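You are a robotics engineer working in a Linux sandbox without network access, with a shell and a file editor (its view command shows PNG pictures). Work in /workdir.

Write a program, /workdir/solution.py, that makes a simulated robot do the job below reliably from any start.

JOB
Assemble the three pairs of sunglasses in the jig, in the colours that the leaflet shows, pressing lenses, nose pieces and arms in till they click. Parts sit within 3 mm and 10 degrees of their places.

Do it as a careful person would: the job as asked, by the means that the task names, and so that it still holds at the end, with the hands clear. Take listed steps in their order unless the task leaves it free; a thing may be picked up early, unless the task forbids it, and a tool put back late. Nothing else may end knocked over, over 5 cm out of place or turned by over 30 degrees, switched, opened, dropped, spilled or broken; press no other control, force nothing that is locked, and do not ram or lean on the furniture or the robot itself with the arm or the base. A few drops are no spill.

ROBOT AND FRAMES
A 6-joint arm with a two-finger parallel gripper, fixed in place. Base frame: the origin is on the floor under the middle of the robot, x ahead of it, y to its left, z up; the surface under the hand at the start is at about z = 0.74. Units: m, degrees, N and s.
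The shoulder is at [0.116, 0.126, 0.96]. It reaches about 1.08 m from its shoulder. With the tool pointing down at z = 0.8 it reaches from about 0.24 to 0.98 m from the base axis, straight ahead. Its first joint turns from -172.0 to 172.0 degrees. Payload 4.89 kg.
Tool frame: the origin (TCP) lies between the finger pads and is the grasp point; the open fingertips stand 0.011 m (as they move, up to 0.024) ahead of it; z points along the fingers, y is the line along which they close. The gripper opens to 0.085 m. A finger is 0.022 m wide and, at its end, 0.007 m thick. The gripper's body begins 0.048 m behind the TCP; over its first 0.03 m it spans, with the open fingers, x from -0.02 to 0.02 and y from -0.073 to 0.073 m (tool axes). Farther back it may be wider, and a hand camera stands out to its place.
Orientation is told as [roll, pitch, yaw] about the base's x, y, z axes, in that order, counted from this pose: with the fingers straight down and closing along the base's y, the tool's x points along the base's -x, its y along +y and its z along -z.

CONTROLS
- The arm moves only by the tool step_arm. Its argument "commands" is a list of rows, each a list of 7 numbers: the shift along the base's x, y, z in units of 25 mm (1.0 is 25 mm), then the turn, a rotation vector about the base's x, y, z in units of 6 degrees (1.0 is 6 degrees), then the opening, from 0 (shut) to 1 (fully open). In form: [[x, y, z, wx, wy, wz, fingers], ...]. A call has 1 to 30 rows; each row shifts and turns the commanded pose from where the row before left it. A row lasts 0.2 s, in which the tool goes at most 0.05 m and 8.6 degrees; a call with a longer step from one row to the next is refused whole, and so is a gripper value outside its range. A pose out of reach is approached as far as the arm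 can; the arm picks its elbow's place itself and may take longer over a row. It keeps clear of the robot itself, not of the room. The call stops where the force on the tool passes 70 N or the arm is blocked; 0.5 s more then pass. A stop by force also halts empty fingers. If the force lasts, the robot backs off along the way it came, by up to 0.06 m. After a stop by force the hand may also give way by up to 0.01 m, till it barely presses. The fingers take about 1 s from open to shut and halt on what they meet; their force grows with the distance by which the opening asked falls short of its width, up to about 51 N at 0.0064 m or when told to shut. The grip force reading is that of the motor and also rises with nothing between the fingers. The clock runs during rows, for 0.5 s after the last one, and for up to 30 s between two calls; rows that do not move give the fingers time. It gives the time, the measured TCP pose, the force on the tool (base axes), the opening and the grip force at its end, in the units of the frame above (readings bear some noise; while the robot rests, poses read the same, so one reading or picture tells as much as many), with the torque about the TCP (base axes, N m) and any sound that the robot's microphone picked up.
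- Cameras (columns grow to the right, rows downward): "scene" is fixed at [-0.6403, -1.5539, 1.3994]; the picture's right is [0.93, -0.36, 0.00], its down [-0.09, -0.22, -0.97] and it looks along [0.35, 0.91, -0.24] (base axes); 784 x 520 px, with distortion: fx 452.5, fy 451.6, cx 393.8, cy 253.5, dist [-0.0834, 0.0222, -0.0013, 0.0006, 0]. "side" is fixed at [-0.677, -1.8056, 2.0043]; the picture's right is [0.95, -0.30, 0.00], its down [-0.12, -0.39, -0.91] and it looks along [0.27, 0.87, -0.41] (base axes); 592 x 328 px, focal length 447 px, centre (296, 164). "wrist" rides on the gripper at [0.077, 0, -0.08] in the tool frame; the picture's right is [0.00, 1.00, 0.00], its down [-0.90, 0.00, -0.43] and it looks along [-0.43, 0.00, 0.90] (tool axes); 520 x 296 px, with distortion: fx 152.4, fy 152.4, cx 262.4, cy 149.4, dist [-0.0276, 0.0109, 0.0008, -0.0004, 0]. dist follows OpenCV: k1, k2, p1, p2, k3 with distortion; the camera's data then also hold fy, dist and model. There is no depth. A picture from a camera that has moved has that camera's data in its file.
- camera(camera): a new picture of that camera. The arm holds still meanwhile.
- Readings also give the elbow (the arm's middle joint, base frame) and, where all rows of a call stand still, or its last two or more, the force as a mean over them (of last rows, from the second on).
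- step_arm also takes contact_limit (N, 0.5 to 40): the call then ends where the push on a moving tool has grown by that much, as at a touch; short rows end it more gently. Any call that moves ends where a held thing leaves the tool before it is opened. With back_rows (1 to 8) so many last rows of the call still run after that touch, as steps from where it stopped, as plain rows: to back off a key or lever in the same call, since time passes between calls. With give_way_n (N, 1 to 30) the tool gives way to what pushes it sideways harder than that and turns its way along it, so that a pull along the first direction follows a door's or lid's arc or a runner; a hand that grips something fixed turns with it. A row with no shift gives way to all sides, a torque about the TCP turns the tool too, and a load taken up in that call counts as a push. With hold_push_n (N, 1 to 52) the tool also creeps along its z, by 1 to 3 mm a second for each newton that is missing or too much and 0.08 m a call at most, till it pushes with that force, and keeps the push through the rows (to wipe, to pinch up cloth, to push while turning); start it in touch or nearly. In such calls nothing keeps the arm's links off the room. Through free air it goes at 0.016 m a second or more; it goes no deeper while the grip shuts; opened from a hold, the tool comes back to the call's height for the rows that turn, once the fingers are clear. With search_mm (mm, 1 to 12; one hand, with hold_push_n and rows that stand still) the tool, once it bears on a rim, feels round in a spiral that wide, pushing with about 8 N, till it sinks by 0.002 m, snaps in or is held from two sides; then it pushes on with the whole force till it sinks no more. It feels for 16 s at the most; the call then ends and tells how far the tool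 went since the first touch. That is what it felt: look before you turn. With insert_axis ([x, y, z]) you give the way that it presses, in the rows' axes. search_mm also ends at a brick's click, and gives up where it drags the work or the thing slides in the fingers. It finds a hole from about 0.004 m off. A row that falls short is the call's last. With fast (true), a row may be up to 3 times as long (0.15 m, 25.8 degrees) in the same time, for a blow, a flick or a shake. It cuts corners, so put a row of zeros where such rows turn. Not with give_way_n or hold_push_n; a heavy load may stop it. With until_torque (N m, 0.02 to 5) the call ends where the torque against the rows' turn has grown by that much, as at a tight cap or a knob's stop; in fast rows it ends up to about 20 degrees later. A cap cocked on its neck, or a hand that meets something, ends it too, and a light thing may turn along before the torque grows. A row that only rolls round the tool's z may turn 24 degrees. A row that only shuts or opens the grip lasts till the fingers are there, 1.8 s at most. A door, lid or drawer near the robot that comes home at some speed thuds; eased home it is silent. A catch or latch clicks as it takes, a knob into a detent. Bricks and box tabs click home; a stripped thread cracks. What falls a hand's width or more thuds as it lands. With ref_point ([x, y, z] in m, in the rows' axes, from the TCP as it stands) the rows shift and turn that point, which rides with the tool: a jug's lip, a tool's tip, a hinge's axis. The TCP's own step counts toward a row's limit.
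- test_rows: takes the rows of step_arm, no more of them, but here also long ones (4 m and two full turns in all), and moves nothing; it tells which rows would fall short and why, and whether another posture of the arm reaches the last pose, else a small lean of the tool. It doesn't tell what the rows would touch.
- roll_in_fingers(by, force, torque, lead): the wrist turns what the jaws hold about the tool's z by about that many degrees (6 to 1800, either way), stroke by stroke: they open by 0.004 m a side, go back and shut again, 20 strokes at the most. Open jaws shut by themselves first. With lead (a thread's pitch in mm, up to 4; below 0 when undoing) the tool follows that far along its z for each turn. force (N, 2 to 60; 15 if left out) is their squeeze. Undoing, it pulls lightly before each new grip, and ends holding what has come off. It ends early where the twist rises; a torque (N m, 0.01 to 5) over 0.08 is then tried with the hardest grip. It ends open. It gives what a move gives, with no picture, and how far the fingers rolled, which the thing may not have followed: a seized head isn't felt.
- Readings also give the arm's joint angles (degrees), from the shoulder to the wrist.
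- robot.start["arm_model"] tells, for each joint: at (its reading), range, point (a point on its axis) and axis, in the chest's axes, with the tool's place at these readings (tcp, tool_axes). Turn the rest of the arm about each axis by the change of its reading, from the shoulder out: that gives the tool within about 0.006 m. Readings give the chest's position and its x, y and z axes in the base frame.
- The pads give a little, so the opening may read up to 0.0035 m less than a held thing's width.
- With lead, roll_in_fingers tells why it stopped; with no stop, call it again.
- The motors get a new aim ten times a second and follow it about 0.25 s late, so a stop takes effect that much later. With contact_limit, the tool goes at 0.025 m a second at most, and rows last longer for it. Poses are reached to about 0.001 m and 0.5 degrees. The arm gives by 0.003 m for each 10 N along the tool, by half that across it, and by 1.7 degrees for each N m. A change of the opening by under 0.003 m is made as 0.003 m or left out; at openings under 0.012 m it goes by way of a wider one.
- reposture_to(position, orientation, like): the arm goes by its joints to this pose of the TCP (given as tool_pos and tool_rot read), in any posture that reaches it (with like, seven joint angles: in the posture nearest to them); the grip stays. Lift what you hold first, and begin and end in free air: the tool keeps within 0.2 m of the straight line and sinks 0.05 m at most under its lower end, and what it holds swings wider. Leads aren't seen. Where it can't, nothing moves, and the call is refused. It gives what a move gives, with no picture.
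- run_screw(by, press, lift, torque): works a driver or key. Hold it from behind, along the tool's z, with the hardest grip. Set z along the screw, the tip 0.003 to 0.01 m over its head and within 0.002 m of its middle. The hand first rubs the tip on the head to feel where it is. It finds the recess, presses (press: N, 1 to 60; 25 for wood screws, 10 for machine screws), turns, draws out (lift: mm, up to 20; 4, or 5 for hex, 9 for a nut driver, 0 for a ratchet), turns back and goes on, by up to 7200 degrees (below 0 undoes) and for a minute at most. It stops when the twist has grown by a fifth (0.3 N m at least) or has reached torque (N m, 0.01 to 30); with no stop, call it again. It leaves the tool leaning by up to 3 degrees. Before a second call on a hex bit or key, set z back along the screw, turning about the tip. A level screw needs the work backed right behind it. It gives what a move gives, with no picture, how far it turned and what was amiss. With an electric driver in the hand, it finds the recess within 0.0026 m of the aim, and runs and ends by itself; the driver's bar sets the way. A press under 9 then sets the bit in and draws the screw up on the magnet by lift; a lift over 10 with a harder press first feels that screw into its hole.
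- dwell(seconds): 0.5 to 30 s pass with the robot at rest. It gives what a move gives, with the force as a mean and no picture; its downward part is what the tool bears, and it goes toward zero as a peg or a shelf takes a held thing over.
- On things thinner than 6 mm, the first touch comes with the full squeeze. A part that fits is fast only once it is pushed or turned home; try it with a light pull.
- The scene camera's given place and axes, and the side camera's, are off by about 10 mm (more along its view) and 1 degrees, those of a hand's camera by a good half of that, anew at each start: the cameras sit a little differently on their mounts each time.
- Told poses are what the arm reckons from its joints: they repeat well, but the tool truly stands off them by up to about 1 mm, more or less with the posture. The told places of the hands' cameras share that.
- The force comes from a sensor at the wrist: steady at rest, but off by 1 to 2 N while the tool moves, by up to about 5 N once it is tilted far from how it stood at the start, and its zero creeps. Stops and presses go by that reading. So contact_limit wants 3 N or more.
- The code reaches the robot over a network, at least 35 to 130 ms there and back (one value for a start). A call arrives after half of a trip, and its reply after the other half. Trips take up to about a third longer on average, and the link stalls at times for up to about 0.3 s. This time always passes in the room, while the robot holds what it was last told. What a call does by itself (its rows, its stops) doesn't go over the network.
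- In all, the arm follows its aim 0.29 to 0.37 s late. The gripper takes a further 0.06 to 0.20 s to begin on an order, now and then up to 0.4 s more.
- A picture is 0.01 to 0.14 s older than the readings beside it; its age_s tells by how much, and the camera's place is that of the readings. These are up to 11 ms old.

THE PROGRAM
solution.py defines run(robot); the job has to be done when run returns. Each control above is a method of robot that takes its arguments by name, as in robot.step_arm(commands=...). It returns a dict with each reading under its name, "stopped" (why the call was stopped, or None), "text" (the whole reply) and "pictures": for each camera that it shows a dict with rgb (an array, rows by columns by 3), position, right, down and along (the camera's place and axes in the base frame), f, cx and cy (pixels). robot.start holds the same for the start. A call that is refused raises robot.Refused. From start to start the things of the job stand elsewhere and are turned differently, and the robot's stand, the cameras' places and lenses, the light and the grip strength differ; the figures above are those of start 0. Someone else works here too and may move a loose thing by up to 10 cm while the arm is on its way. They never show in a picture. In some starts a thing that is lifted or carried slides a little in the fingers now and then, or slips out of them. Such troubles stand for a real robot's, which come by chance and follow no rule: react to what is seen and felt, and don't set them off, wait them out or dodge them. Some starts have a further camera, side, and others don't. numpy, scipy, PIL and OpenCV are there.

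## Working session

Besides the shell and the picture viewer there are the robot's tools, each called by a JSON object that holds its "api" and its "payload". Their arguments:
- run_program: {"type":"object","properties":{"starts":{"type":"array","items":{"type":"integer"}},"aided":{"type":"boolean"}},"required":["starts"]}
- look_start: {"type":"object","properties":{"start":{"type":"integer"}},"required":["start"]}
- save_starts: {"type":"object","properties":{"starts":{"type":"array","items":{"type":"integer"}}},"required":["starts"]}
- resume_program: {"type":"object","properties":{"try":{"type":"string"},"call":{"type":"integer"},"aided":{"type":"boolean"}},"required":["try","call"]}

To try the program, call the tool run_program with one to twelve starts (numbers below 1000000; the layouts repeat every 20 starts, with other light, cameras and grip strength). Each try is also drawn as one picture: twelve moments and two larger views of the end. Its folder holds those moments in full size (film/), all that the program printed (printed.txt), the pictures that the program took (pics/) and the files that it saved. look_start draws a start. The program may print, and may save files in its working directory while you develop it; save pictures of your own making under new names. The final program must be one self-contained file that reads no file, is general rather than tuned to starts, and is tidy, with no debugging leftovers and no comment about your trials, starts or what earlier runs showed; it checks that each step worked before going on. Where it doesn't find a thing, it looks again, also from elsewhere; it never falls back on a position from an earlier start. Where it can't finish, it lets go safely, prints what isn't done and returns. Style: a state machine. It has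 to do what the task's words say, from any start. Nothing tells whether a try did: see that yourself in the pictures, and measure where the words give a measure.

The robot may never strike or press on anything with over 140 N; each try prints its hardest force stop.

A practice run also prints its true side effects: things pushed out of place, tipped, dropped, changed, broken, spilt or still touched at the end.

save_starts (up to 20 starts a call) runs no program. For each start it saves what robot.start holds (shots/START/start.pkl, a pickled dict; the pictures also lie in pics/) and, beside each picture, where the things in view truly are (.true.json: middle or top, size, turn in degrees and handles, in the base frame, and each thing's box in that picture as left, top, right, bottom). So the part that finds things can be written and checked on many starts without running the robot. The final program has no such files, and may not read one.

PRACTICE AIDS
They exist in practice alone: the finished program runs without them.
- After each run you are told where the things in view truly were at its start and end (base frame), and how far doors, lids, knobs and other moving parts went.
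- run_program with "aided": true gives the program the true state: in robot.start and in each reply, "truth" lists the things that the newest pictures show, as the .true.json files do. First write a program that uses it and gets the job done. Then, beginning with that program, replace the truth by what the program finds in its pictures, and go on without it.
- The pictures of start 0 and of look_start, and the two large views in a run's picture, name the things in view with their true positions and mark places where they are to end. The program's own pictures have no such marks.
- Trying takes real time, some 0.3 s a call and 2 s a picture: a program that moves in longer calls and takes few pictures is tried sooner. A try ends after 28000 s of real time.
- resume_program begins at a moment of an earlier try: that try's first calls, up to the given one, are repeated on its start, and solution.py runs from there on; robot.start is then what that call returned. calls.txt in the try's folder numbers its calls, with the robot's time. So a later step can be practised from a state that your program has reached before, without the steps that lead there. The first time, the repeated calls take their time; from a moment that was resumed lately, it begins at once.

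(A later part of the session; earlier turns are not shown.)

```bash
cd /workdir && cat dev/mk.sh && ls src dev && diff -r src /tmp/src_v5 && echo same && cat src/30_hand.py
```

```text
#!/bin/bash
# mk.sh [extra files]: builds solution.py from src plus extras
cd /workdir
python - "$@" <<'P'
import glob,sys
parts=[open(f).read().strip('\n') for f in sorted(glob.glob('src/*.py'))+sys.argv[1:]]
open('solution.py','w').write('\n\n\n'.join(parts)+'\n')
P
python -c "import solution" && wc -l solution.py
dev:
brief.py
build_set.py
cal.pkl
cal0.py
cal1.py
cal_set.py
clean_v1.py
corr.pkl
crop.py
cyc.py
dataset.py
dbg.py
drop.py
e1.py
ed.py
ends.py
ev.py
evshow.py
fix.pkl
gl.py
hues.py
label.py
lay.py
leaf_margin.py
leaf_set.py
load.py
looks.py
mk.sh
mkstate.py
mont.py
mounts.pkl
nb.sh
ov.py
parts.py
pickset.py
pics.py
plain.py
presses.py
q.py
rack1.py
rack2.py
rack3.py
rack_set.py
rect.py
refine.py
reg.py
seg.sh
show.py
slips.py
t.py
t1.py
t2.py
t3.py
t4.py
t5.py
t6.py
t7.py
t8.py
t9.py
t_adopt.py
t_stray.py
white.py
why.py
x1.py
x2.py
x3.py
x4.py
x5.py
x6.py
x7.py
x8.py
xlib.py

src:
00_head.py
10_shapes.py
20_vision.py
25_fixtures.py
27_leaflet.py
30_hand.py
40_kinds.py
50_bench.py
60_machine.py
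same
# ---------------------------------------------------------------- the hand

FULL_OPENING = 85.0
ROW_SHIFT, ROW_TURN, ROWS_PER_CALL = 25.0, 6.0, 30


@dataclass
class Posture:
    heading: float          # the angle of the arm's first joint
    roll: float             # the angle of its last joint
    across: np.ndarray      # the direction of the elbow's axis
    reach: np.ndarray       # from the shoulder to the end of the forearm
    stretch: float


class Hand:
    """Moves the gripper and keeps what it last felt and heard."""

    def __init__(self, robot):
        self.robot, self.clicked = robot, False
        self.mount, self.correction = None, np.eye(4)       # of the camera, once calibrated
        self.read(robot.start)
        self.aim, self.asked = self.pose, min(self.opening, FULL_OPENING)
        model = robot.start["arm_model"]
        joints, axes = 1000 * np.array(model["point"]), np.array(model["axis"])
        self.pivot = joints[0] + 1000 * np.array(robot.start["chest position"])
        self.sidestep = (joints[5] - joints[0]) @ axes[1]
        self.span = np.linalg.norm(np.cross(joints[[3, 4]] - joints[[1, 3]], axes[1]), axis=1).sum()
        self.knuckle = abs((joints[6] - joints[5]) @ axes[5])
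        self.neck = (1000 * np.array(model["tcp"]) - joints[5]) @ axes[6]

    def read(self, reply):
        roll, pitch, yaw = reply["tool_rot"]
        self.pose = (shift(*1000 * np.array(reply["tool_pos"]))
                     @ turn(z=yaw) @ turn(y=pitch) @ turn(x=roll) @ turn(y=180))
        self.force = np.array(reply["force"], float)
        self.opening, self.squeeze = 1000 * reply["opening"], reply["finger_force"]
        self.stopped = reply["stopped"]
        self.listen(reply)

    def listen(self, reply):
        """A part is home once it has clicked, unless it has popped off again."""
        for sound in re.findall("snap|click|pop", " ".join(re.findall("heard:.*", reply["text"]))):
            self.clicked = sound != "pop"

    def posture(self, pose):
        """How the arm stands when the tool is at a pose."""
        x, y, _ = wrist = apply(pose, [0, 0, -self.neck]) - self.pivot
        heading = np.arctan2(y, x) - np.arcsin(min(1, self.sidestep / np.hypot(x, y)))
        across = np.array([-np.sin(heading), np.cos(heading), 0])
        outward = unit(np.cross(pose[:3, 2], across))
        roll = np.arctan2(outward @ pose[:3, 1], -outward @ pose[:3, 0])
        reach = wrist - self.knuckle * outward - self.sidestep * across
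        return Posture(np.degrees(heading), np.degrees(roll), across, reach, np.linalg.norm(reach))

    def forearm(self, pose):
        """Points along the middle of the forearm, and of the joint at its end."""
        arm = self.posture(pose)
        bend = np.sqrt(max(0, self.span ** 2 - arm.stretch ** 2))
        elbow = (arm.reach + bend * np.cross(unit(arm.reach), arm.across)) / 2
        joint = arm.reach + np.outer(np.linspace(-15, self.sidestep + 15, 5), arm.across)
        return self.pivot + np.vstack([np.linspace(elbow, arm.reach, 10), joint])

    def wrist_roll(self, pose):
        return self.posture(pose).roll

    def strain(self, pose):
        """How awkward a pose is for the wrist."""
        return (self.wrist_roll(pose) / 120) ** 2 + tilt_of(pose) / 15

    def reaches(self, pose):
        """Whether the arm can take a pose, with a little to spare."""
        arm = self.posture(pose)
        return (abs(arm.roll) < 171 and 0.25 * self.span < arm.stretch < self.span - 8
                and pose[2, 2] < -0.4)

    def drawn_in(self, pose):
        """The pose, brought as much nearer as the arm's length calls for."""
        for _ in range(40):
            if self.posture(pose).stretch > self.span - 6:
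                pose = shift(*5 * unit(self.pivot[:2] - pose[:2, 3])) @ pose
        return pose

    def path(self, start, goal, stride):
        """Poses along a straight line, turning the way round that the wrist can follow."""
        ends = []
        for pose in (start, goal):
            lean = unit(np.cross([0, 0, -1], pose[:3, 2])) * tilt_of(pose)
            arm = self.posture(pose)
            about = arm.heading - arm.roll
            yaw = about + wrapped(yaw_of(turn(*-lean) @ pose) - about)
            ends.append(np.r_[place_of(pose), lean, yaw])
        way, swing = map(np.linalg.norm, np.split(ends[1] - ends[0], [3]))
        return [shift(*step[:3]) @ turn(*step[3:6]) @ downward(0, 0, 0, step[6])
                for step in np.linspace(*ends, int(max(way / stride, swing / 6.5)) + 2)]

    def rows_along(self, poses):
        return [np.r_[(after - before)[:3, 3] / ROW_SHIFT, turn_between(before, after) / ROW_TURN,
                      self.asked / FULL_OPENING].tolist()
                for before, after in zip(poses, poses[1:])]

    def move(self, goal, stride=40.0, **options):
        """Goes straight to a pose, and tells whether nothing stopped it."""
        rows, start = self.rows_along(self.path(self.aim, goal, stride)), self.aim
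        for first in range(0, len(rows), ROWS_PER_CALL):
            self.read(self.robot.step_arm(commands=rows[first:first + ROWS_PER_CALL], **options))
            if self.stopped:
                way = unit((goal - start)[:3, 3])
                on_line = shift(*way * ((self.pose - start)[:3, 3] @ way)) @ start
                self.aim = on_line if "row's line" in self.stopped else self.pose
                return False
        self.aim = goal
        return True

    def glide(self, goal, stride=40.0):
        """A move through free air, after which the aim is known to lie close to the reading."""
        if not self.move(goal, stride):
            raise Setback(f"a move was stopped: {self.stopped}")
        place = place_of(self.pose) + (self.aim - self.pose)[:3, 3].clip(-0.8, 0.8)
        lag = turn_between(self.pose, self.aim).clip(-0.4, 0.4)
        self.aim = placed(turn(*lag) @ self.pose, place)

    def lift(self, height):
        self.glide(shift(z=height) @ self.aim, 15.0)

    def back_off(self, height):
        """Rises off something that the hand has pressed on or run into."""
        goal = shift(z=height) @ self.aim
        if not self.move(goal, 8.0):
            self.move(goal, 8.0)

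    def feel(self, way, limit=3.5):
        """Moves gently by a vector, and tells whether it touched something."""
        return not self.move(shift(*way) @ self.aim, max(1.0, np.linalg.norm(way) / 25),
                             contact_limit=limit)

    def feel_round(self):
        """Feels for the hole on whose edge the held part stands, and lets the part sink in."""
        self.read(self.robot.step_arm(commands=self.rows_along(6 * [self.aim]), hold_push_n=9,
                                      search_mm=4, insert_axis=[0, 0, -1]))
        self.aim = self.pose

    def wipe(self, way):
        """Moves by a level vector while bearing lightly on what is under the fingertips."""
        self.move(shift(*way) @ self.aim, 2.5, hold_push_n=5)
        self.aim = self.pose

    def push(self, force, depth, twists=()):
        """Pushes down, up to a force or depth, and twists, until it clicks; then eases off."""
        start, rest, zero = self.pose, self.aim, self.force
        for _ in range(40):
            load, sunk = self.force - zero, start[2, 3] - self.pose[2, 3]
            if self.clicked or load[2] > force or sunk > depth:
                break
            relief = (0.6 * (start - self.pose)[:2, 3] + 0.15 * load[:2]).clip(-1, 1)
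            if not self.move(shift(*relief, -min(2.0, force / 6)) @ self.aim):
                break
        for twisted in [self.aim @ turn(z=angle) for angle in twists]:
            if not self.clicked and not self.stopped:
                self.move(twisted)
        self.move(at_height(rest, self.pose[2, 3]))

    def holds(self, width):
        return self.squeeze > 8 and -3.0 < self.opening - width < max(2.5, width / 10)

    def grip(self, opening):
        self.asked = float(np.clip(opening, 0, FULL_OPENING))
        self.move(self.aim)

    def view(self):
        reply = self.robot.camera(camera="wrist")
        self.listen(reply)
        return View(reply["pictures"]["wrist"], self.pose, self.opening, self.correction)
```

```bash
cd /workdir && cat src/60_machine.py
```

```text
# ---------------------------------------------------------------- the state machine

TRIES = 20                  # for each part, and for getting ready
TRIES_PER_GRIP = 2          # after that, the part is set down and gripped anew
SEARCHES = 3
NUDGES = 12
PRESS_FORCE = 54.0
SLIDING_FORCE = 21.0        # a nose piece that is pushed harder slides in the fingers
HOVER, REST_HOVER = 14.0, 20.0
INSPECTION_LOOKS = (260, 0, -5), (260, -70, -5)


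@dataclass(eq=False)
class Task:
    kind: Kind
    colour: str
    nest: int
    seat: np.ndarray        # in the axes of the frame
    tries: int = 0
    last_held: int = 0      # the try in which its part was last in the fingers
    vain_searches: int = 0
    put_off: int = 0
    rakes: int = 0
    nudges: int = 0
    misses: list = field(default_factory=list)      # the grips that have not got hold of it
    fitted: Part = None
    done: bool = False

    def __str__(self):
        return f"{self.colour} {self.kind.name} of pair {self.nest + 1}".strip()

    def lenience(self):
        """More while its part is missing, and less while what seems to be it can't be gripped."""
        return 0.06 * self.vain_searches or -0.04 * np.clip(self.tries - self.last_held - 4, 0, 3)

    def candidates(self, parts):
        return [part for part in parts
                if not part.fitted and (part.kind, part.colour()) == (self.kind, self.colour)]


class Assembly:
    """Each state is a method that does one step, checks it and returns the next state.

    Getting ready:  survey -> calibrate -> take_stock -> read_leaflet -> choose
    Each part:      choose -> locate -> plan -> pick -> gauge -> align -> set_in -> check -> choose
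    No click yet:   set_in -> review -> (nudge -> review) -> press -> check
    Missing part:   choose -> search -> choose
    Awkward part:   plan -> put_off or rake -> choose; gauge -> set_aside -> choose
    Fallen home:    locate -> adopt -> review
    Any Setback:    recover -> gauge or put_back, or inspect -> (reseat -> inspect) -> choose
    At the end:     choose -> inspect -> finish
    """

    def __init__(self, robot):
        self.robot, self.hand = robot, Hand(robot)
        self.bench = Bench(self.hand)
        self.tasks, self.frames, self.false_starts = [], {}, 0
        self.task = self.part = self.grip = self.held = self.seat = self.rest = self.lost_at = None
        self.stuck, self.strayed = False, None

    def run(self):
        state = self.survey
        while state:
            try:
                state = state()
            except (Setback, self.robot.Refused) as trouble:
                print(f"{self.task or state.__name__}: {trouble}")
                state = self.finish if state == self.recover else self.recover

    # ---- getting ready

    def survey(self):
        """Finds the jig from high above, with the camera's mount as it is told."""
        hand, bench = self.hand, self.bench
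        hand.asked, height = FULL_OPENING, bench.table + 280 + 15 * self.false_starts
        hand.glide(at_height(hand.aim, height))
        for x, y in itertools.product((560, 680), (-50, -300, 200)):
            hand.glide(downward(x, y, height))
            seen = sight_jig(hand.view(), bench.table)
            if seen.quality > 0.5:
                bench.jig = shift(*seen.pose[:2, 3], bench.table) @ turn(z=yaw_of(seen.pose))
                return self.calibrate
        raise Setback("the jig is not to be seen")

    def calibrate(self):
        """Views the empty jig from all sides and feels its height."""
        hand, bench, views = self.hand, self.bench, []
        hand.glide(at_height(bench.jig @ downward(-40, 0, 0), hand.aim[2, 3]))
        for x, z, yaw, pitch in ((-70, 90, -150, 0), (-20, 80, -90, 0), (-40, 90, 0, -25),
                                 (-40, 110, 0, 20), (-70, 90, 125, 0), (-20, 80, 75, 0),
                                 (-40, 70, 0, 0)):
            hand.glide(bench.jig @ downward(x, 0, z, yaw, pitch))
            views.append(hand.view())
        hand.grip(0)
        hand.glide(bench.jig @ pinch((-42, 0, PLATE_TOP + 12), 0, 0, 0))
        if not hand.feel([0, 0, -24]):
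            raise Setback("the jig was not felt")
        bench.table = hand.pose[2, 3] - fingertip_reach(0) - PLATE_TOP
        hand.lift(50)
        correction, seen = calibrate(views, at_height(bench.jig, bench.table))
        if seen.quality < max(0.75 - 0.03 * self.false_starts, 0.6):
            raise Setback("the pictures of the jig don't agree")
        hand.correction, bench.jig = correction, seen.pose
        hand.mount = inverse(views[-1].tool) @ views[-1].pose
        bench.grey = colour_at(apply(bench.jig, PLATE.body), views)
        return self.take_stock

    def take_stock(self):
        """Finds the leaflet, the table's edge, the rack, the lens board and all the parts."""
        hand, bench, views = self.hand, self.bench, []
        hand.asked = FULL_OPENING
        for pose in ((-40, -40, 220, 0, -45), (-10, 60, 200, -15, -40), (-60, 380, 250),
                     (-45, -200, 250), (-45, -300, 250)):
            hand.glide(bench.jig @ shift(-10 * self.false_starts) @ downward(*pose))
            views.append(hand.view())
        seen = [sight_leaflet(views[1::-1], bench.jig), sight_fixture(BOARD, views[3:], bench.jig),
                sight_fixture(RACK, views[3:], bench.jig)]
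        if min(sighting.quality for sighting in seen) < 0.45:
            raise Setback("the leaflet, the lens board or the rack is not to be seen")
        bench.leaflet, bench.board, bench.rack = (sighting.pose for sighting in seen)
        bench.left_edge = left_edge(views[2], bench.jig)
        for kind in (ARMS, LENSES, FRAMES, NOSES):
            bench.seek(kind, lambda parts: len(parts) >= len(NESTS) * len(kind.seats))
        return self.read_leaflet

    def read_leaflet(self):
        """Reads each pair's colours, and lists the work in the leaflet's order."""
        bench = self.bench
        view = bench.view_of(apply(bench.leaflet @ DRAWING_ON_PAGE, [15, 0, 0]),
                             125 + 8 * self.false_starts, yaw_of(bench.leaflet), -35)
        colours = read_colours(bench.leaflet, view)
        for kind, nest in itertools.product(KINDS, reversed(range(len(NESTS)))):
            colour = next((name for name in colours[nest] if name in kind.palette), "")
            self.tasks += [Task(kind, colour, nest, seat) for seat in kind.seats]
        return self.choose

    # ---- one part

    def open_tasks(self):
        return [task for task in self.tasks
                if not task.done and task.tries < TRIES and task.vain_searches < SEARCHES
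                and (task.kind is FRAMES or task.nest in self.frames)]

    def tasks_like(self, task):
        return [other for other in self.open_tasks()
                if (other.kind, other.colour) == (task.kind, task.colour)]

    def supplied(self, task, parts):
        """Whether there are parts for a task and for all that are like it."""
        return len(task.candidates(parts)) >= len(self.tasks_like(task))

    def rank(self, part):
        """What has fallen onto the jig is taken first; the rack is emptied from its near end."""
        if part.is_racked():
            return part.pose[0, 3] + 1000 * (part.quality < part.kind.least_quality)
        return tilt_of(part.pose) / 100 - part.quality - 10 * self.bench.is_on_jig(part)

    def choose(self):
        """Takes the kinds in their order; a part for which there was no room waits for its like."""
        tasks, parts = self.open_tasks(), self.bench.parts
        if not tasks:
            self.task = None
            return self.inspect
        self.task = min(tasks, key=lambda task: (
            KINDS.index(task.kind), self.supplied(task, parts), -task.vain_searches, task.put_off,
            min(map(self.rank, task.candidates(parts)), default=0)))
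        self.bench.lenience = self.task.lenience()
        return self.locate if self.supplied(self.task, parts) else self.search

    def search(self):
        """Looks for a part that is missing. Failing that, all of its kind are looked for anew."""
        bench, task = self.bench, self.task
        task.tries += 1
        if not bench.seek(task.kind, lambda parts: self.supplied(task, parts),
                          task.vain_searches, self.lost_at):
            print(f"{task}: it is not to be found")
            task.vain_searches += 1
            bench.forget([part for part in bench.loose(task.kind) if not part.is_racked()])
        return self.choose

    def locate(self):
        """Looks closely at the handiest part."""
        likely = min(self.task.candidates(self.bench.parts), key=self.rank)
        self.lost_at = likely.middle()
        seen = self.task.candidates(self.bench.look_again(likely, self.task.tries))
        if not seen:
            raise Setback("it is no longer where it was")
        self.part, misses = min(seen, key=self.rank), len(self.task.misses)
        for task in self.tasks_like(self.task):
            near = apart(self.part.pose, self.frame_pose() @ task.seat) < 5 + 3 * misses
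            if task.kind is LENSES and near and task.nudges < NUDGES:
                self.task = task
                return self.adopt
        elusive = misses >= 3 * (self.task.rakes + 1) and not self.part.is_racked()
        return self.rake if elusive else self.plan

    def adopt(self):
        """A lens that has fallen into its rim can't be gripped, and is treated as if set there."""
        hand, goal = self.hand, self.frame_pose() @ self.task.seat
        self.task.nudges += 1
        self.seat, self.stuck, hand.clicked = self.task.seat, False, False
        self.grip = min(LENSES.grips(goal),
                        key=lambda grip: grip.cost + hand.strain(goal @ grip.tool))
        self.bench.travel(shift(z=LENSES.lift) @ goal @ self.grip.tool)
        return self.review

    def frame_pose(self):
        frame = self.frames.get(self.task.nest)
        return frame.pose if frame else self.bench.jig @ NESTS[self.task.nest]

    def plan(self):
        """Chooses the best grip for which there is room, both here and where the part goes."""
        hand, bench, part, task = self.hand, self.bench, self.part, self.task
        bench.forget([task.fitted])
        rests = [rest for rest in part.kind.rests(bench, part) if bench.vacant(part, rest)]
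        grips = {grip: grip.cost + hand.strain(part.pose @ grip.tool)
                 + 4 * sum(map(grip.resembles, task.misses))
                 for grip in part.kind.grips(part.pose)}
        least = np.inf
        for grip in sorted(grips, key=grips.get):
            if grips[grip] < least and bench.can_take(part, grip):
                if part.kind is NOSES and bench.is_on_jig(part):    # a slant may not show there
                    grip.direct = False
                goals = ([self.frame_pose() @ task.seat] if grip.direct
                         else [part.kind.lying(rest, grip.lie) for rest in rests])
                for goal, yaw in itertools.product(goals, part.kind.symmetries):
                    leave = goal @ turn(z=yaw) @ grip.tool
                    above = shift(z=HOVER if grip.direct else REST_HOVER) @ leave
                    if (grips[grip] + hand.strain(leave) < least and hand.reaches(leave)
                            and bench.clear(above, grip.opening, 6.0, part)):
                        least, self.grip = grips[grip] + hand.strain(leave), grip
                        self.seat, self.rest = task.seat @ turn(z=yaw), goal @ turn(z=yaw)
        if least < np.inf:
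            return self.pick
        print(f"{task}: there is no room to grip it")
        task.put_off, task.tries, part.quality = task.put_off + 1, task.tries + 1, part.quality / 2
        return self.put_off if task.put_off % 2 or part.is_racked() else self.rake

    def put_off(self):
        """Makes sure of what is in the way of a part, and turns to others first."""
        for other in list(self.bench.parts):
            distance = min(apart(other.pose, self.part.pose), apart(other.pose, self.frame_pose()))
            if other is not self.part and not other.fitted and distance < 90:
                self.bench.look_again(other, self.task.put_off)
        return self.choose

    def rake(self):
        """Drags a part that can't be gripped towards open ground, under the shut fingertips."""
        hand, bench, part, solid = self.hand, self.bench, self.part, self.part.kind.solid
        self.task.rakes += 1
        top = apply(part.pose, solid.body) + [0, 0, (solid.face - solid.floor) / 2]
        spots = top[np.linalg.norm(top - top.mean(0), axis=1).argsort()][::1 + len(top) // 12]
        ways = bench.ways_out(part)[:6]
        for way, spot, yaw in itertools.product(ways, spots, range(-135, 91, 45)):
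            onto = pinch(spot, yaw, 0, 0)
            if all(hand.reaches(pose) and bench.clear(pose, 0, 0.3, part)
                   for pose in hand.path(onto, shift(*way) @ onto, 8.0)):
                hand.grip(0)
                bench.travel(shift(z=25) @ onto)
                hand.feel([0, 0, -30], 3.0)
                hand.wipe(way)
                hand.back_off(25)
                part.pose = shift(*0.7 * way) @ part.pose
                break
        return self.choose

    def pick(self):
        hand, part, grip = self.hand, self.part, self.grip
        self.lost_at = part.middle()
        hand.asked = max(grip.opening + 16, 30)
        self.bench.travel(part.pose @ grip.tool @ shift(z=-part.kind.lift))
        if not part.is_racked():
            seen = fit(part.kind.solid, part.pose, [hand.view()], STEADY, CLOSE)
            if seen.quality < 0.55 * part.quality:
                raise Setback("it is no longer where it was")
            part.pose = seen.pose
        take = part.pose @ grip.tool
        self.task.misses.append(grip.tool)
        hand.asked = grip.opening
        hand.glide(take @ shift(z=14 - part.kind.lift))
        touched = hand.feel((take @ shift(z=6.0 * grip.grounded) - hand.aim)[:3, 3], 4.0)
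        if touched and (inverse(take) @ hand.pose)[2, 3] < -1.8:
            raise Setback("the fingers met something on the way in")
        hand.grip(grip.width - part.kind.squeeze)
        if not hand.holds(grip.width):
            raise Setback("the fingers missed it")
        held = inverse(hand.pose) @ part.pose
        self.held = shift(y=-(held @ grip.tool)[1, 3]) @ held @ turn(*grip.twist)
        self.stuck = False
        hand.lift(part.kind.lift)
        self.make_sure_it_is_held()
        self.task.misses.pop()
        self.task.last_held = self.task.tries
        return self.gauge

    def carry(self, goal):
        """Brings the held part to a pose."""
        self.make_sure_it_is_held()
        self.bench.travel(goal @ inverse(self.held), self.part, self.held)
        self.make_sure_it_is_held()

    def make_sure_it_is_held(self):
        if not self.hand.holds(self.grip.width):
            raise Setback("it slipped out of the fingers")

    def gauge(self):
        """Measures how the part sits in the fingers; how far an arm hangs down is felt."""
        hand, bench, kind = self.hand, self.bench, self.part.kind
        if not self.grip.direct:
            return self.set_aside
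        if kind is ARMS:
            self.carry(placed(self.rest, apply(bench.jig, [-70, -127, 26])))
            if not hand.feel([0, 0, -58], 3.0):
                raise Setback("its end was not felt")
            self.held = inverse(hand.pose) @ at_height(hand.pose @ self.held, bench.table)
            hand.lift(20)
        if kind is not LENSES:
            seen = kind.sight_held(hand.view(), hand.pose @ self.held)
            if seen.quality > 0.3:
                believed, self.held = hand.pose @ self.held, inverse(hand.pose) @ seen.pose
                if kind is ARMS and apart(seen.pose, believed) > 3:     # sunk looks like leaning
                    raise Setback("it has moved in the fingers")
            else:
                hand.grip(hand.asked)
        if self.task.tries < self.task.last_held + TRIES_PER_GRIP:
            return self.align
        self.rest = kind.former_rest(bench, self.part.pose)
        return self.set_aside

    def set_aside(self):
        """Puts a part that was awkward to grip where it can be gripped squarely."""
        hand, kind = self.hand, self.part.kind
        self.carry(shift(z=kind.lift - 8) @ self.rest)
        if is_standing(self.rest):
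            view = hand.view()
            if not self.grip.direct:
                self.held = inverse(hand.pose) @ kind.sight_held(view, hand.pose @ self.held).pose
            rack = fit(RACK, self.bench.rack, [view], (1, 1, 0, 0, 0, 0.2), FINE).pose
            self.carry(shift(z=kind.lift - 10) @ rack @ inverse(self.bench.rack) @ self.rest)
        hand.feel([0, 0, -kind.lift], 3.0)
        for _ in range(4 * is_standing(self.rest)):
            if (hand.pose @ self.held - self.rest)[2, 3] > 12:
                hand.feel_round()
        if (hand.pose @ self.held - self.rest)[2, 3] > 12:
            raise Setback("it can't be set down")
        self.let_go()
        self.part.pose, self.part.quality = self.rest, 1.0
        self.task.tries += 1
        return self.inspect if self.grip.direct else self.choose

    def let_go(self):
        self.part.pose, self.held = self.hand.pose @ self.held, None
        self.lost_at = self.part.middle()
        self.hand.grip(max(self.grip.width + 6, 14))
        self.hand.glide(self.hand.aim @ shift(z=-self.part.kind.lift), 15.0)

    def plainest(self, view):
        """The view in which the part shows best over the jig: for a lens, that of its tint."""
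        if self.part.kind is not LENSES:
            return view
        grey, plastic = self.bench.grey, PLASTICS[self.frames[self.task.nest].colour()]
        return view.tinted(grey * TINTS[self.part.colour()], [grey, grey * plastic])

    def align(self):
        """Holds the part over its seat, and measures both in one picture."""
        hand, kind, frame = self.hand, self.part.kind, self.frames.get(self.task.nest)
        self.carry(shift(z=HOVER + 4 * (kind is ARMS)) @ self.frame_pose() @ self.seat)
        view = hand.view()
        if kind in (FRAMES, LENSES):
            seen = kind.sight_held(self.plainest(view), hand.pose @ self.held)
            self.held = inverse(hand.pose) @ seen.pose
        view.cover(apply(hand.pose @ self.held, kind.solid.points))
        if frame:
            for part in self.bench.parts:
                if part.fitted and part.kind is not FRAMES:
                    view.cover(apply(part.pose, part.kind.solid.points))
            nest = at_height(self.bench.jig @ NESTS[self.task.nest], frame.pose[2, 3])
            below = fit(FRAME, nest, [view], LEVEL, CLOSE)
            frame.pose = below.pose if below.quality > 0.4 else frame.pose
        else:
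            below = fit(LOCATORS, self.bench.jig, [view], (1, 1, 0, 0, 0, 0.2), FINE)
            self.bench.jig = below.pose if below.quality > 0.3 else self.bench.jig
        return self.set_in

    def set_in(self):
        """Lowers the part until it touches, trying beside that spot while it doesn't go in."""
        hand, kind = self.hand, self.part.kind
        goal, hand.clicked = self.frame_pose() @ self.seat, False
        beside = [(0, 0, 0)] * (7 if kind is LENSES else 2)
        if kind is not LENSES:
            beside += [apply(turn(z=angle), [radius, 0, 0])
                       for radius in (1.3, 2.6) for angle in (0, 180, 60, 240, 120, 300)]
        hand.glide(at_height(goal @ inverse(self.held), hand.aim[2, 3] - 4))
        for attempt, offset in enumerate(beside):
            if attempt:
                across = (shift(*offset) @ goal - hand.pose @ self.held)[:2, 3]
                hand.lift(3)
                hand.glide(shift(*0.6 * across) @ hand.aim)
            if not hand.feel([0, 0, -24], 3.0):
                raise Setback("its seat was not felt")
            if kind is not LENSES:
                hand.push(5, 12)
            miss = (hand.pose @ self.held - goal)[:3, 3]
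            if (np.linalg.norm(miss[:2]) < 0.45 + 0.08 * attempt if kind is LENSES
                    else hand.clicked or miss[2] < kind.detent + kind.play):
                break
            if kind is ARMS and miss[2] > SOCKET_TOP - SOCKET_FLOOR + 1:
                raise Setback("it has slid down in the fingers")
        else:
            raise Setback("it doesn't go into its seat")
        if kind is LENSES:
            frame, plate = self.frames[self.task.nest], self.bench.table + PLATE_TOP
            felt = hand.pose[2, 3] - fingertip_reach(hand.opening) - RIM_TOP
            frame.pose = at_height(frame.pose, np.clip(felt, plate - 0.7, plate + 0.7))
        elif kind is NOSES and attempt < 2:
            hand.push(SLIDING_FORCE, miss[2] + 0.6)
        elif kind is ARMS:
            hand.push(min(PRESS_FORCE, 30 + 4 * self.task.tries), 6)
            if not hand.clicked:
                raise Setback("it didn't click")
        self.let_go()
        return self.check if hand.clicked or kind is FRAMES else self.review

    def review(self):
        """Sees how the part has come to lie, for it may be pressed only if it lies in its seat."""
        hand, part, kind = self.hand, self.part, self.part.kind
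        raised = shift(z=kind.detent) @ self.frame_pose() @ self.seat
        if kind is LENSES:
            hand.asked = 60
            hand.glide(raised @ self.grip.tool @ shift(z=-30))
            view = self.plainest(hand.view())
            guesses = [raised] + leading(search(LENS_FACE, view, raised, (25, 25), *kind.raster), 2)
            seen = best_fit(LENS_FACE, guesses, [view], LEVEL, WIDE)
        else:
            views = [self.bench.view_of(place_of(raised), *look)
                     for look in kind.close_looks(raised)]
            guesses = [raised @ turn(z=yaw) for yaw in range(-36, 37, 6)]
            seen = best_fit(NOSE, guesses, views, (1, 1, 1, 1, 1, 5), FINE)
        askew = wrapped(yaw_of(seen.pose) - yaw_of(raised), 360 / len(kind.symmetries))
        part.pose = placed(raised @ turn(z=askew), place_of(seen.pose))
        if apart(part.pose, raised) < 3 and abs(askew) < kind.most_askew and not self.stuck:
            return self.press
        if kind is not LENSES or seen.quality < 0.3 or self.task.nudges >= NUDGES:
            raise Setback("it doesn't lie in its seat")
        return self.nudge

    def nudge(self):
        """Draws a lens home by its overhanging edge, or turns it under two fingertips."""
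        hand, pose, goal = self.hand, self.part.pose, self.frame_pose() @ self.seat
        self.task.nudges, self.stuck = self.task.nudges + 1, False
        spot, outward = LENSES.overhang(inverse(goal) @ pose)
        way = (apply(goal, spot) - apply(pose, spot)) * [1, 1, 0]
        ways = [(pose @ pinch(spot + [0, 0, 8], outward + yaw, 10 * side, 0, -11 * side), 0,
                 shift(*way + 1.5 * unit(way))) for yaw, side in ((0, 1), (180, -1))]
        ways += [(pose @ pinch((0, 0, 8), yaw, 0, LENSES.straddle), LENSES.straddle,
                  at_height(goal, pose[2, 3]) @ inverse(pose)) for yaw in (90, -90)]
        mostly_turned = abs(wrapped(yaw_of(pose) - yaw_of(goal))) > 3 * apart(pose, goal)
        if mostly_turned != (self.task.nudges % 3 == 0):    # each third time, the other way
            ways.reverse()
        for onto, opening, stroke in ways:
            if (self.bench.clear(onto, opening, 0.3, self.part)
                    and hand.reaches(onto) and hand.reaches(stroke @ onto)
                    and abs(hand.wrist_roll(stroke @ onto) - hand.wrist_roll(onto)) < 180):
                hand.grip(opening)
                hand.glide(shift(z=10) @ onto)
                hand.feel([0, 0, -22], 3.0)
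                hand.move(shift(z=-1.6) @ hand.aim)
                hand.move(stroke @ hand.aim, 1.5)
                hand.back_off(14)
                break
        return self.review

    def press(self):
        """Presses with the fingertips till it clicks, unless the part is felt to lie too high."""
        hand, kind = self.hand, self.part.kind
        onto = min((self.frame_pose() @ self.seat @ pinch((0, 0, kind.top), yaw, 0, kind.straddle)
                    for yaw in (90, -90)), key=lambda pose: abs(hand.wrist_roll(pose)))
        hand.grip(kind.straddle)
        self.bench.travel(shift(z=18) @ onto)
        hand.feel([0, 0, -22], 3.0)
        if (hand.pose - onto)[2, 3] < kind.detent + 1.5:
            hand.push(min(PRESS_FORCE, 36 + 6 * self.task.nudges), 5, kind.twists)
        hand.back_off(20)
        self.stuck = not hand.clicked
        return self.review if self.stuck else self.check

    def check(self):
        """A part that has clicked is home; a frame doesn't click, and must be seen in its nest."""
        task, part, pose = self.task, self.part, self.frame_pose() @ self.seat
        if part.kind is FRAMES:
            self.hand.grip(50)
            seen = fit(FRAME, pose, [self.hand.view()], STEADY, FINE)
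            if seen.quality < 0.4 or apart(seen.pose, pose) > 2:
                raise Setback("it doesn't lie in its nest")
            self.frames[task.nest], pose = part, seen.pose
        part.pose, part.fitted, task.fitted, task.done = pose, True, part, True
        self.lost_at = None
        return self.choose

    # ---- setbacks and the end

    def recover(self):
        """Gets the hand free, and goes on with the part if it is still held."""
        hand = self.hand
        if self.task is None:
            self.false_starts += 1
            hand.back_off(30)
            return self.survey if self.false_starts < TRIES and not self.tasks else self.finish
        self.task.tries += 1
        if self.held is not None and hand.holds(self.grip.width):
            hand.back_off(HOVER)
            return self.gauge if self.task.tries < TRIES else self.put_back
        if self.held is not None:
            self.lost_at = place_of(at_height(hand.pose, self.bench.table))
            self.bench.forget([self.part])
            self.held = None
        hand.grip(hand.opening + 6)
        hand.back_off(30)
        return self.inspect if self.task.tries < TRIES else self.choose

    def put_back(self):
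        """Gives up on the held part, and sets it down where it was taken or else straight below."""
        with contextlib.suppress(Setback):
            self.carry(shift(z=self.part.kind.lift) @ self.part.pose)
        self.hand.feel([0, 0, self.bench.table - self.hand.pose[2, 3]])
        self.let_go()
        return self.choose

    def inspect(self):
        """Looks for frames that have left their nests, and in the end for any part that has."""
        bench, open_tasks = self.bench, self.open_tasks()
        if any(task.kind is FRAMES for task in open_tasks):
            return self.choose
        views = [bench.view_of(apply(bench.jig, [0, 0, 40]), *look) for look in INSPECTION_LOOKS]
        for task in [task for task in self.tasks if task.done]:
            if task.kind is FRAMES:
                self.strayed = FRAMES.sight_strayed(views, bench.jig @ NESTS[task.nest])
                if self.strayed is not None:
                    self.task = task
                    return self.reseat
            fits = (fit(task.kind.solid, task.fitted.pose, [view], STEADY, FINE) for view in views)
            if not open_tasks and all(seen.quality < 0.3 for seen in fits):
                print(f"{task}: it is not in its place")
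                task.done, task.tries = False, task.tries + 1
        return self.choose if self.open_tasks() else self.finish

    def reseat(self):
        """Lifts a frame that has been pushed out of its nest, and sets it back in."""
        hand, task, frame = self.hand, self.task, self.task.fitted
        print(f"{task}: it has left its nest")
        task.tries += 1
        frame.pose, opening = self.bench.jig @ NESTS[task.nest], SOCKET_LONG + 14
        tools = [tool for tool in FRAMES.socket_grips()
                 if all(hand.reaches(pose) and self.bench.clear(pose, opening, 5.0, frame)
                        for pose in (shift(z=z) @ end @ tool
                                     for end in (self.strayed, frame.pose) for z in (10, 40, 70)))]
        if not tools or task.tries >= TRIES:
            task.done, task.tries = False, TRIES
            return self.choose
        tool = min(tools, key=lambda tool: hand.strain(frame.pose @ tool))
        hand.asked = opening
        self.bench.travel(shift(z=20) @ self.strayed @ tool)
        hand.feel([0, 0, -19])
        hand.grip(0)
        if not hand.holds(SOCKET_LONG):
            raise Setback("the fingers missed it")
        hand.lift(8)
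        hand.glide(at_height(frame.pose @ tool, hand.aim[2, 3]), 5.0)
        hand.feel([0, 0, -16])
        hand.grip(opening)
        hand.lift(30)
        return self.inspect

    def finish(self):
        self.hand.back_off(max(0, self.bench.table + 280 - self.hand.pose[2, 3]))
        undone = [str(task) for task in self.tasks if not task.done]
        if self.tasks and not undone:
            print("All three pairs are assembled.")
        else:
            print("Not done:", ", ".join(undone) or "the whole job")


def run(robot):
    Assembly(robot).run()
```

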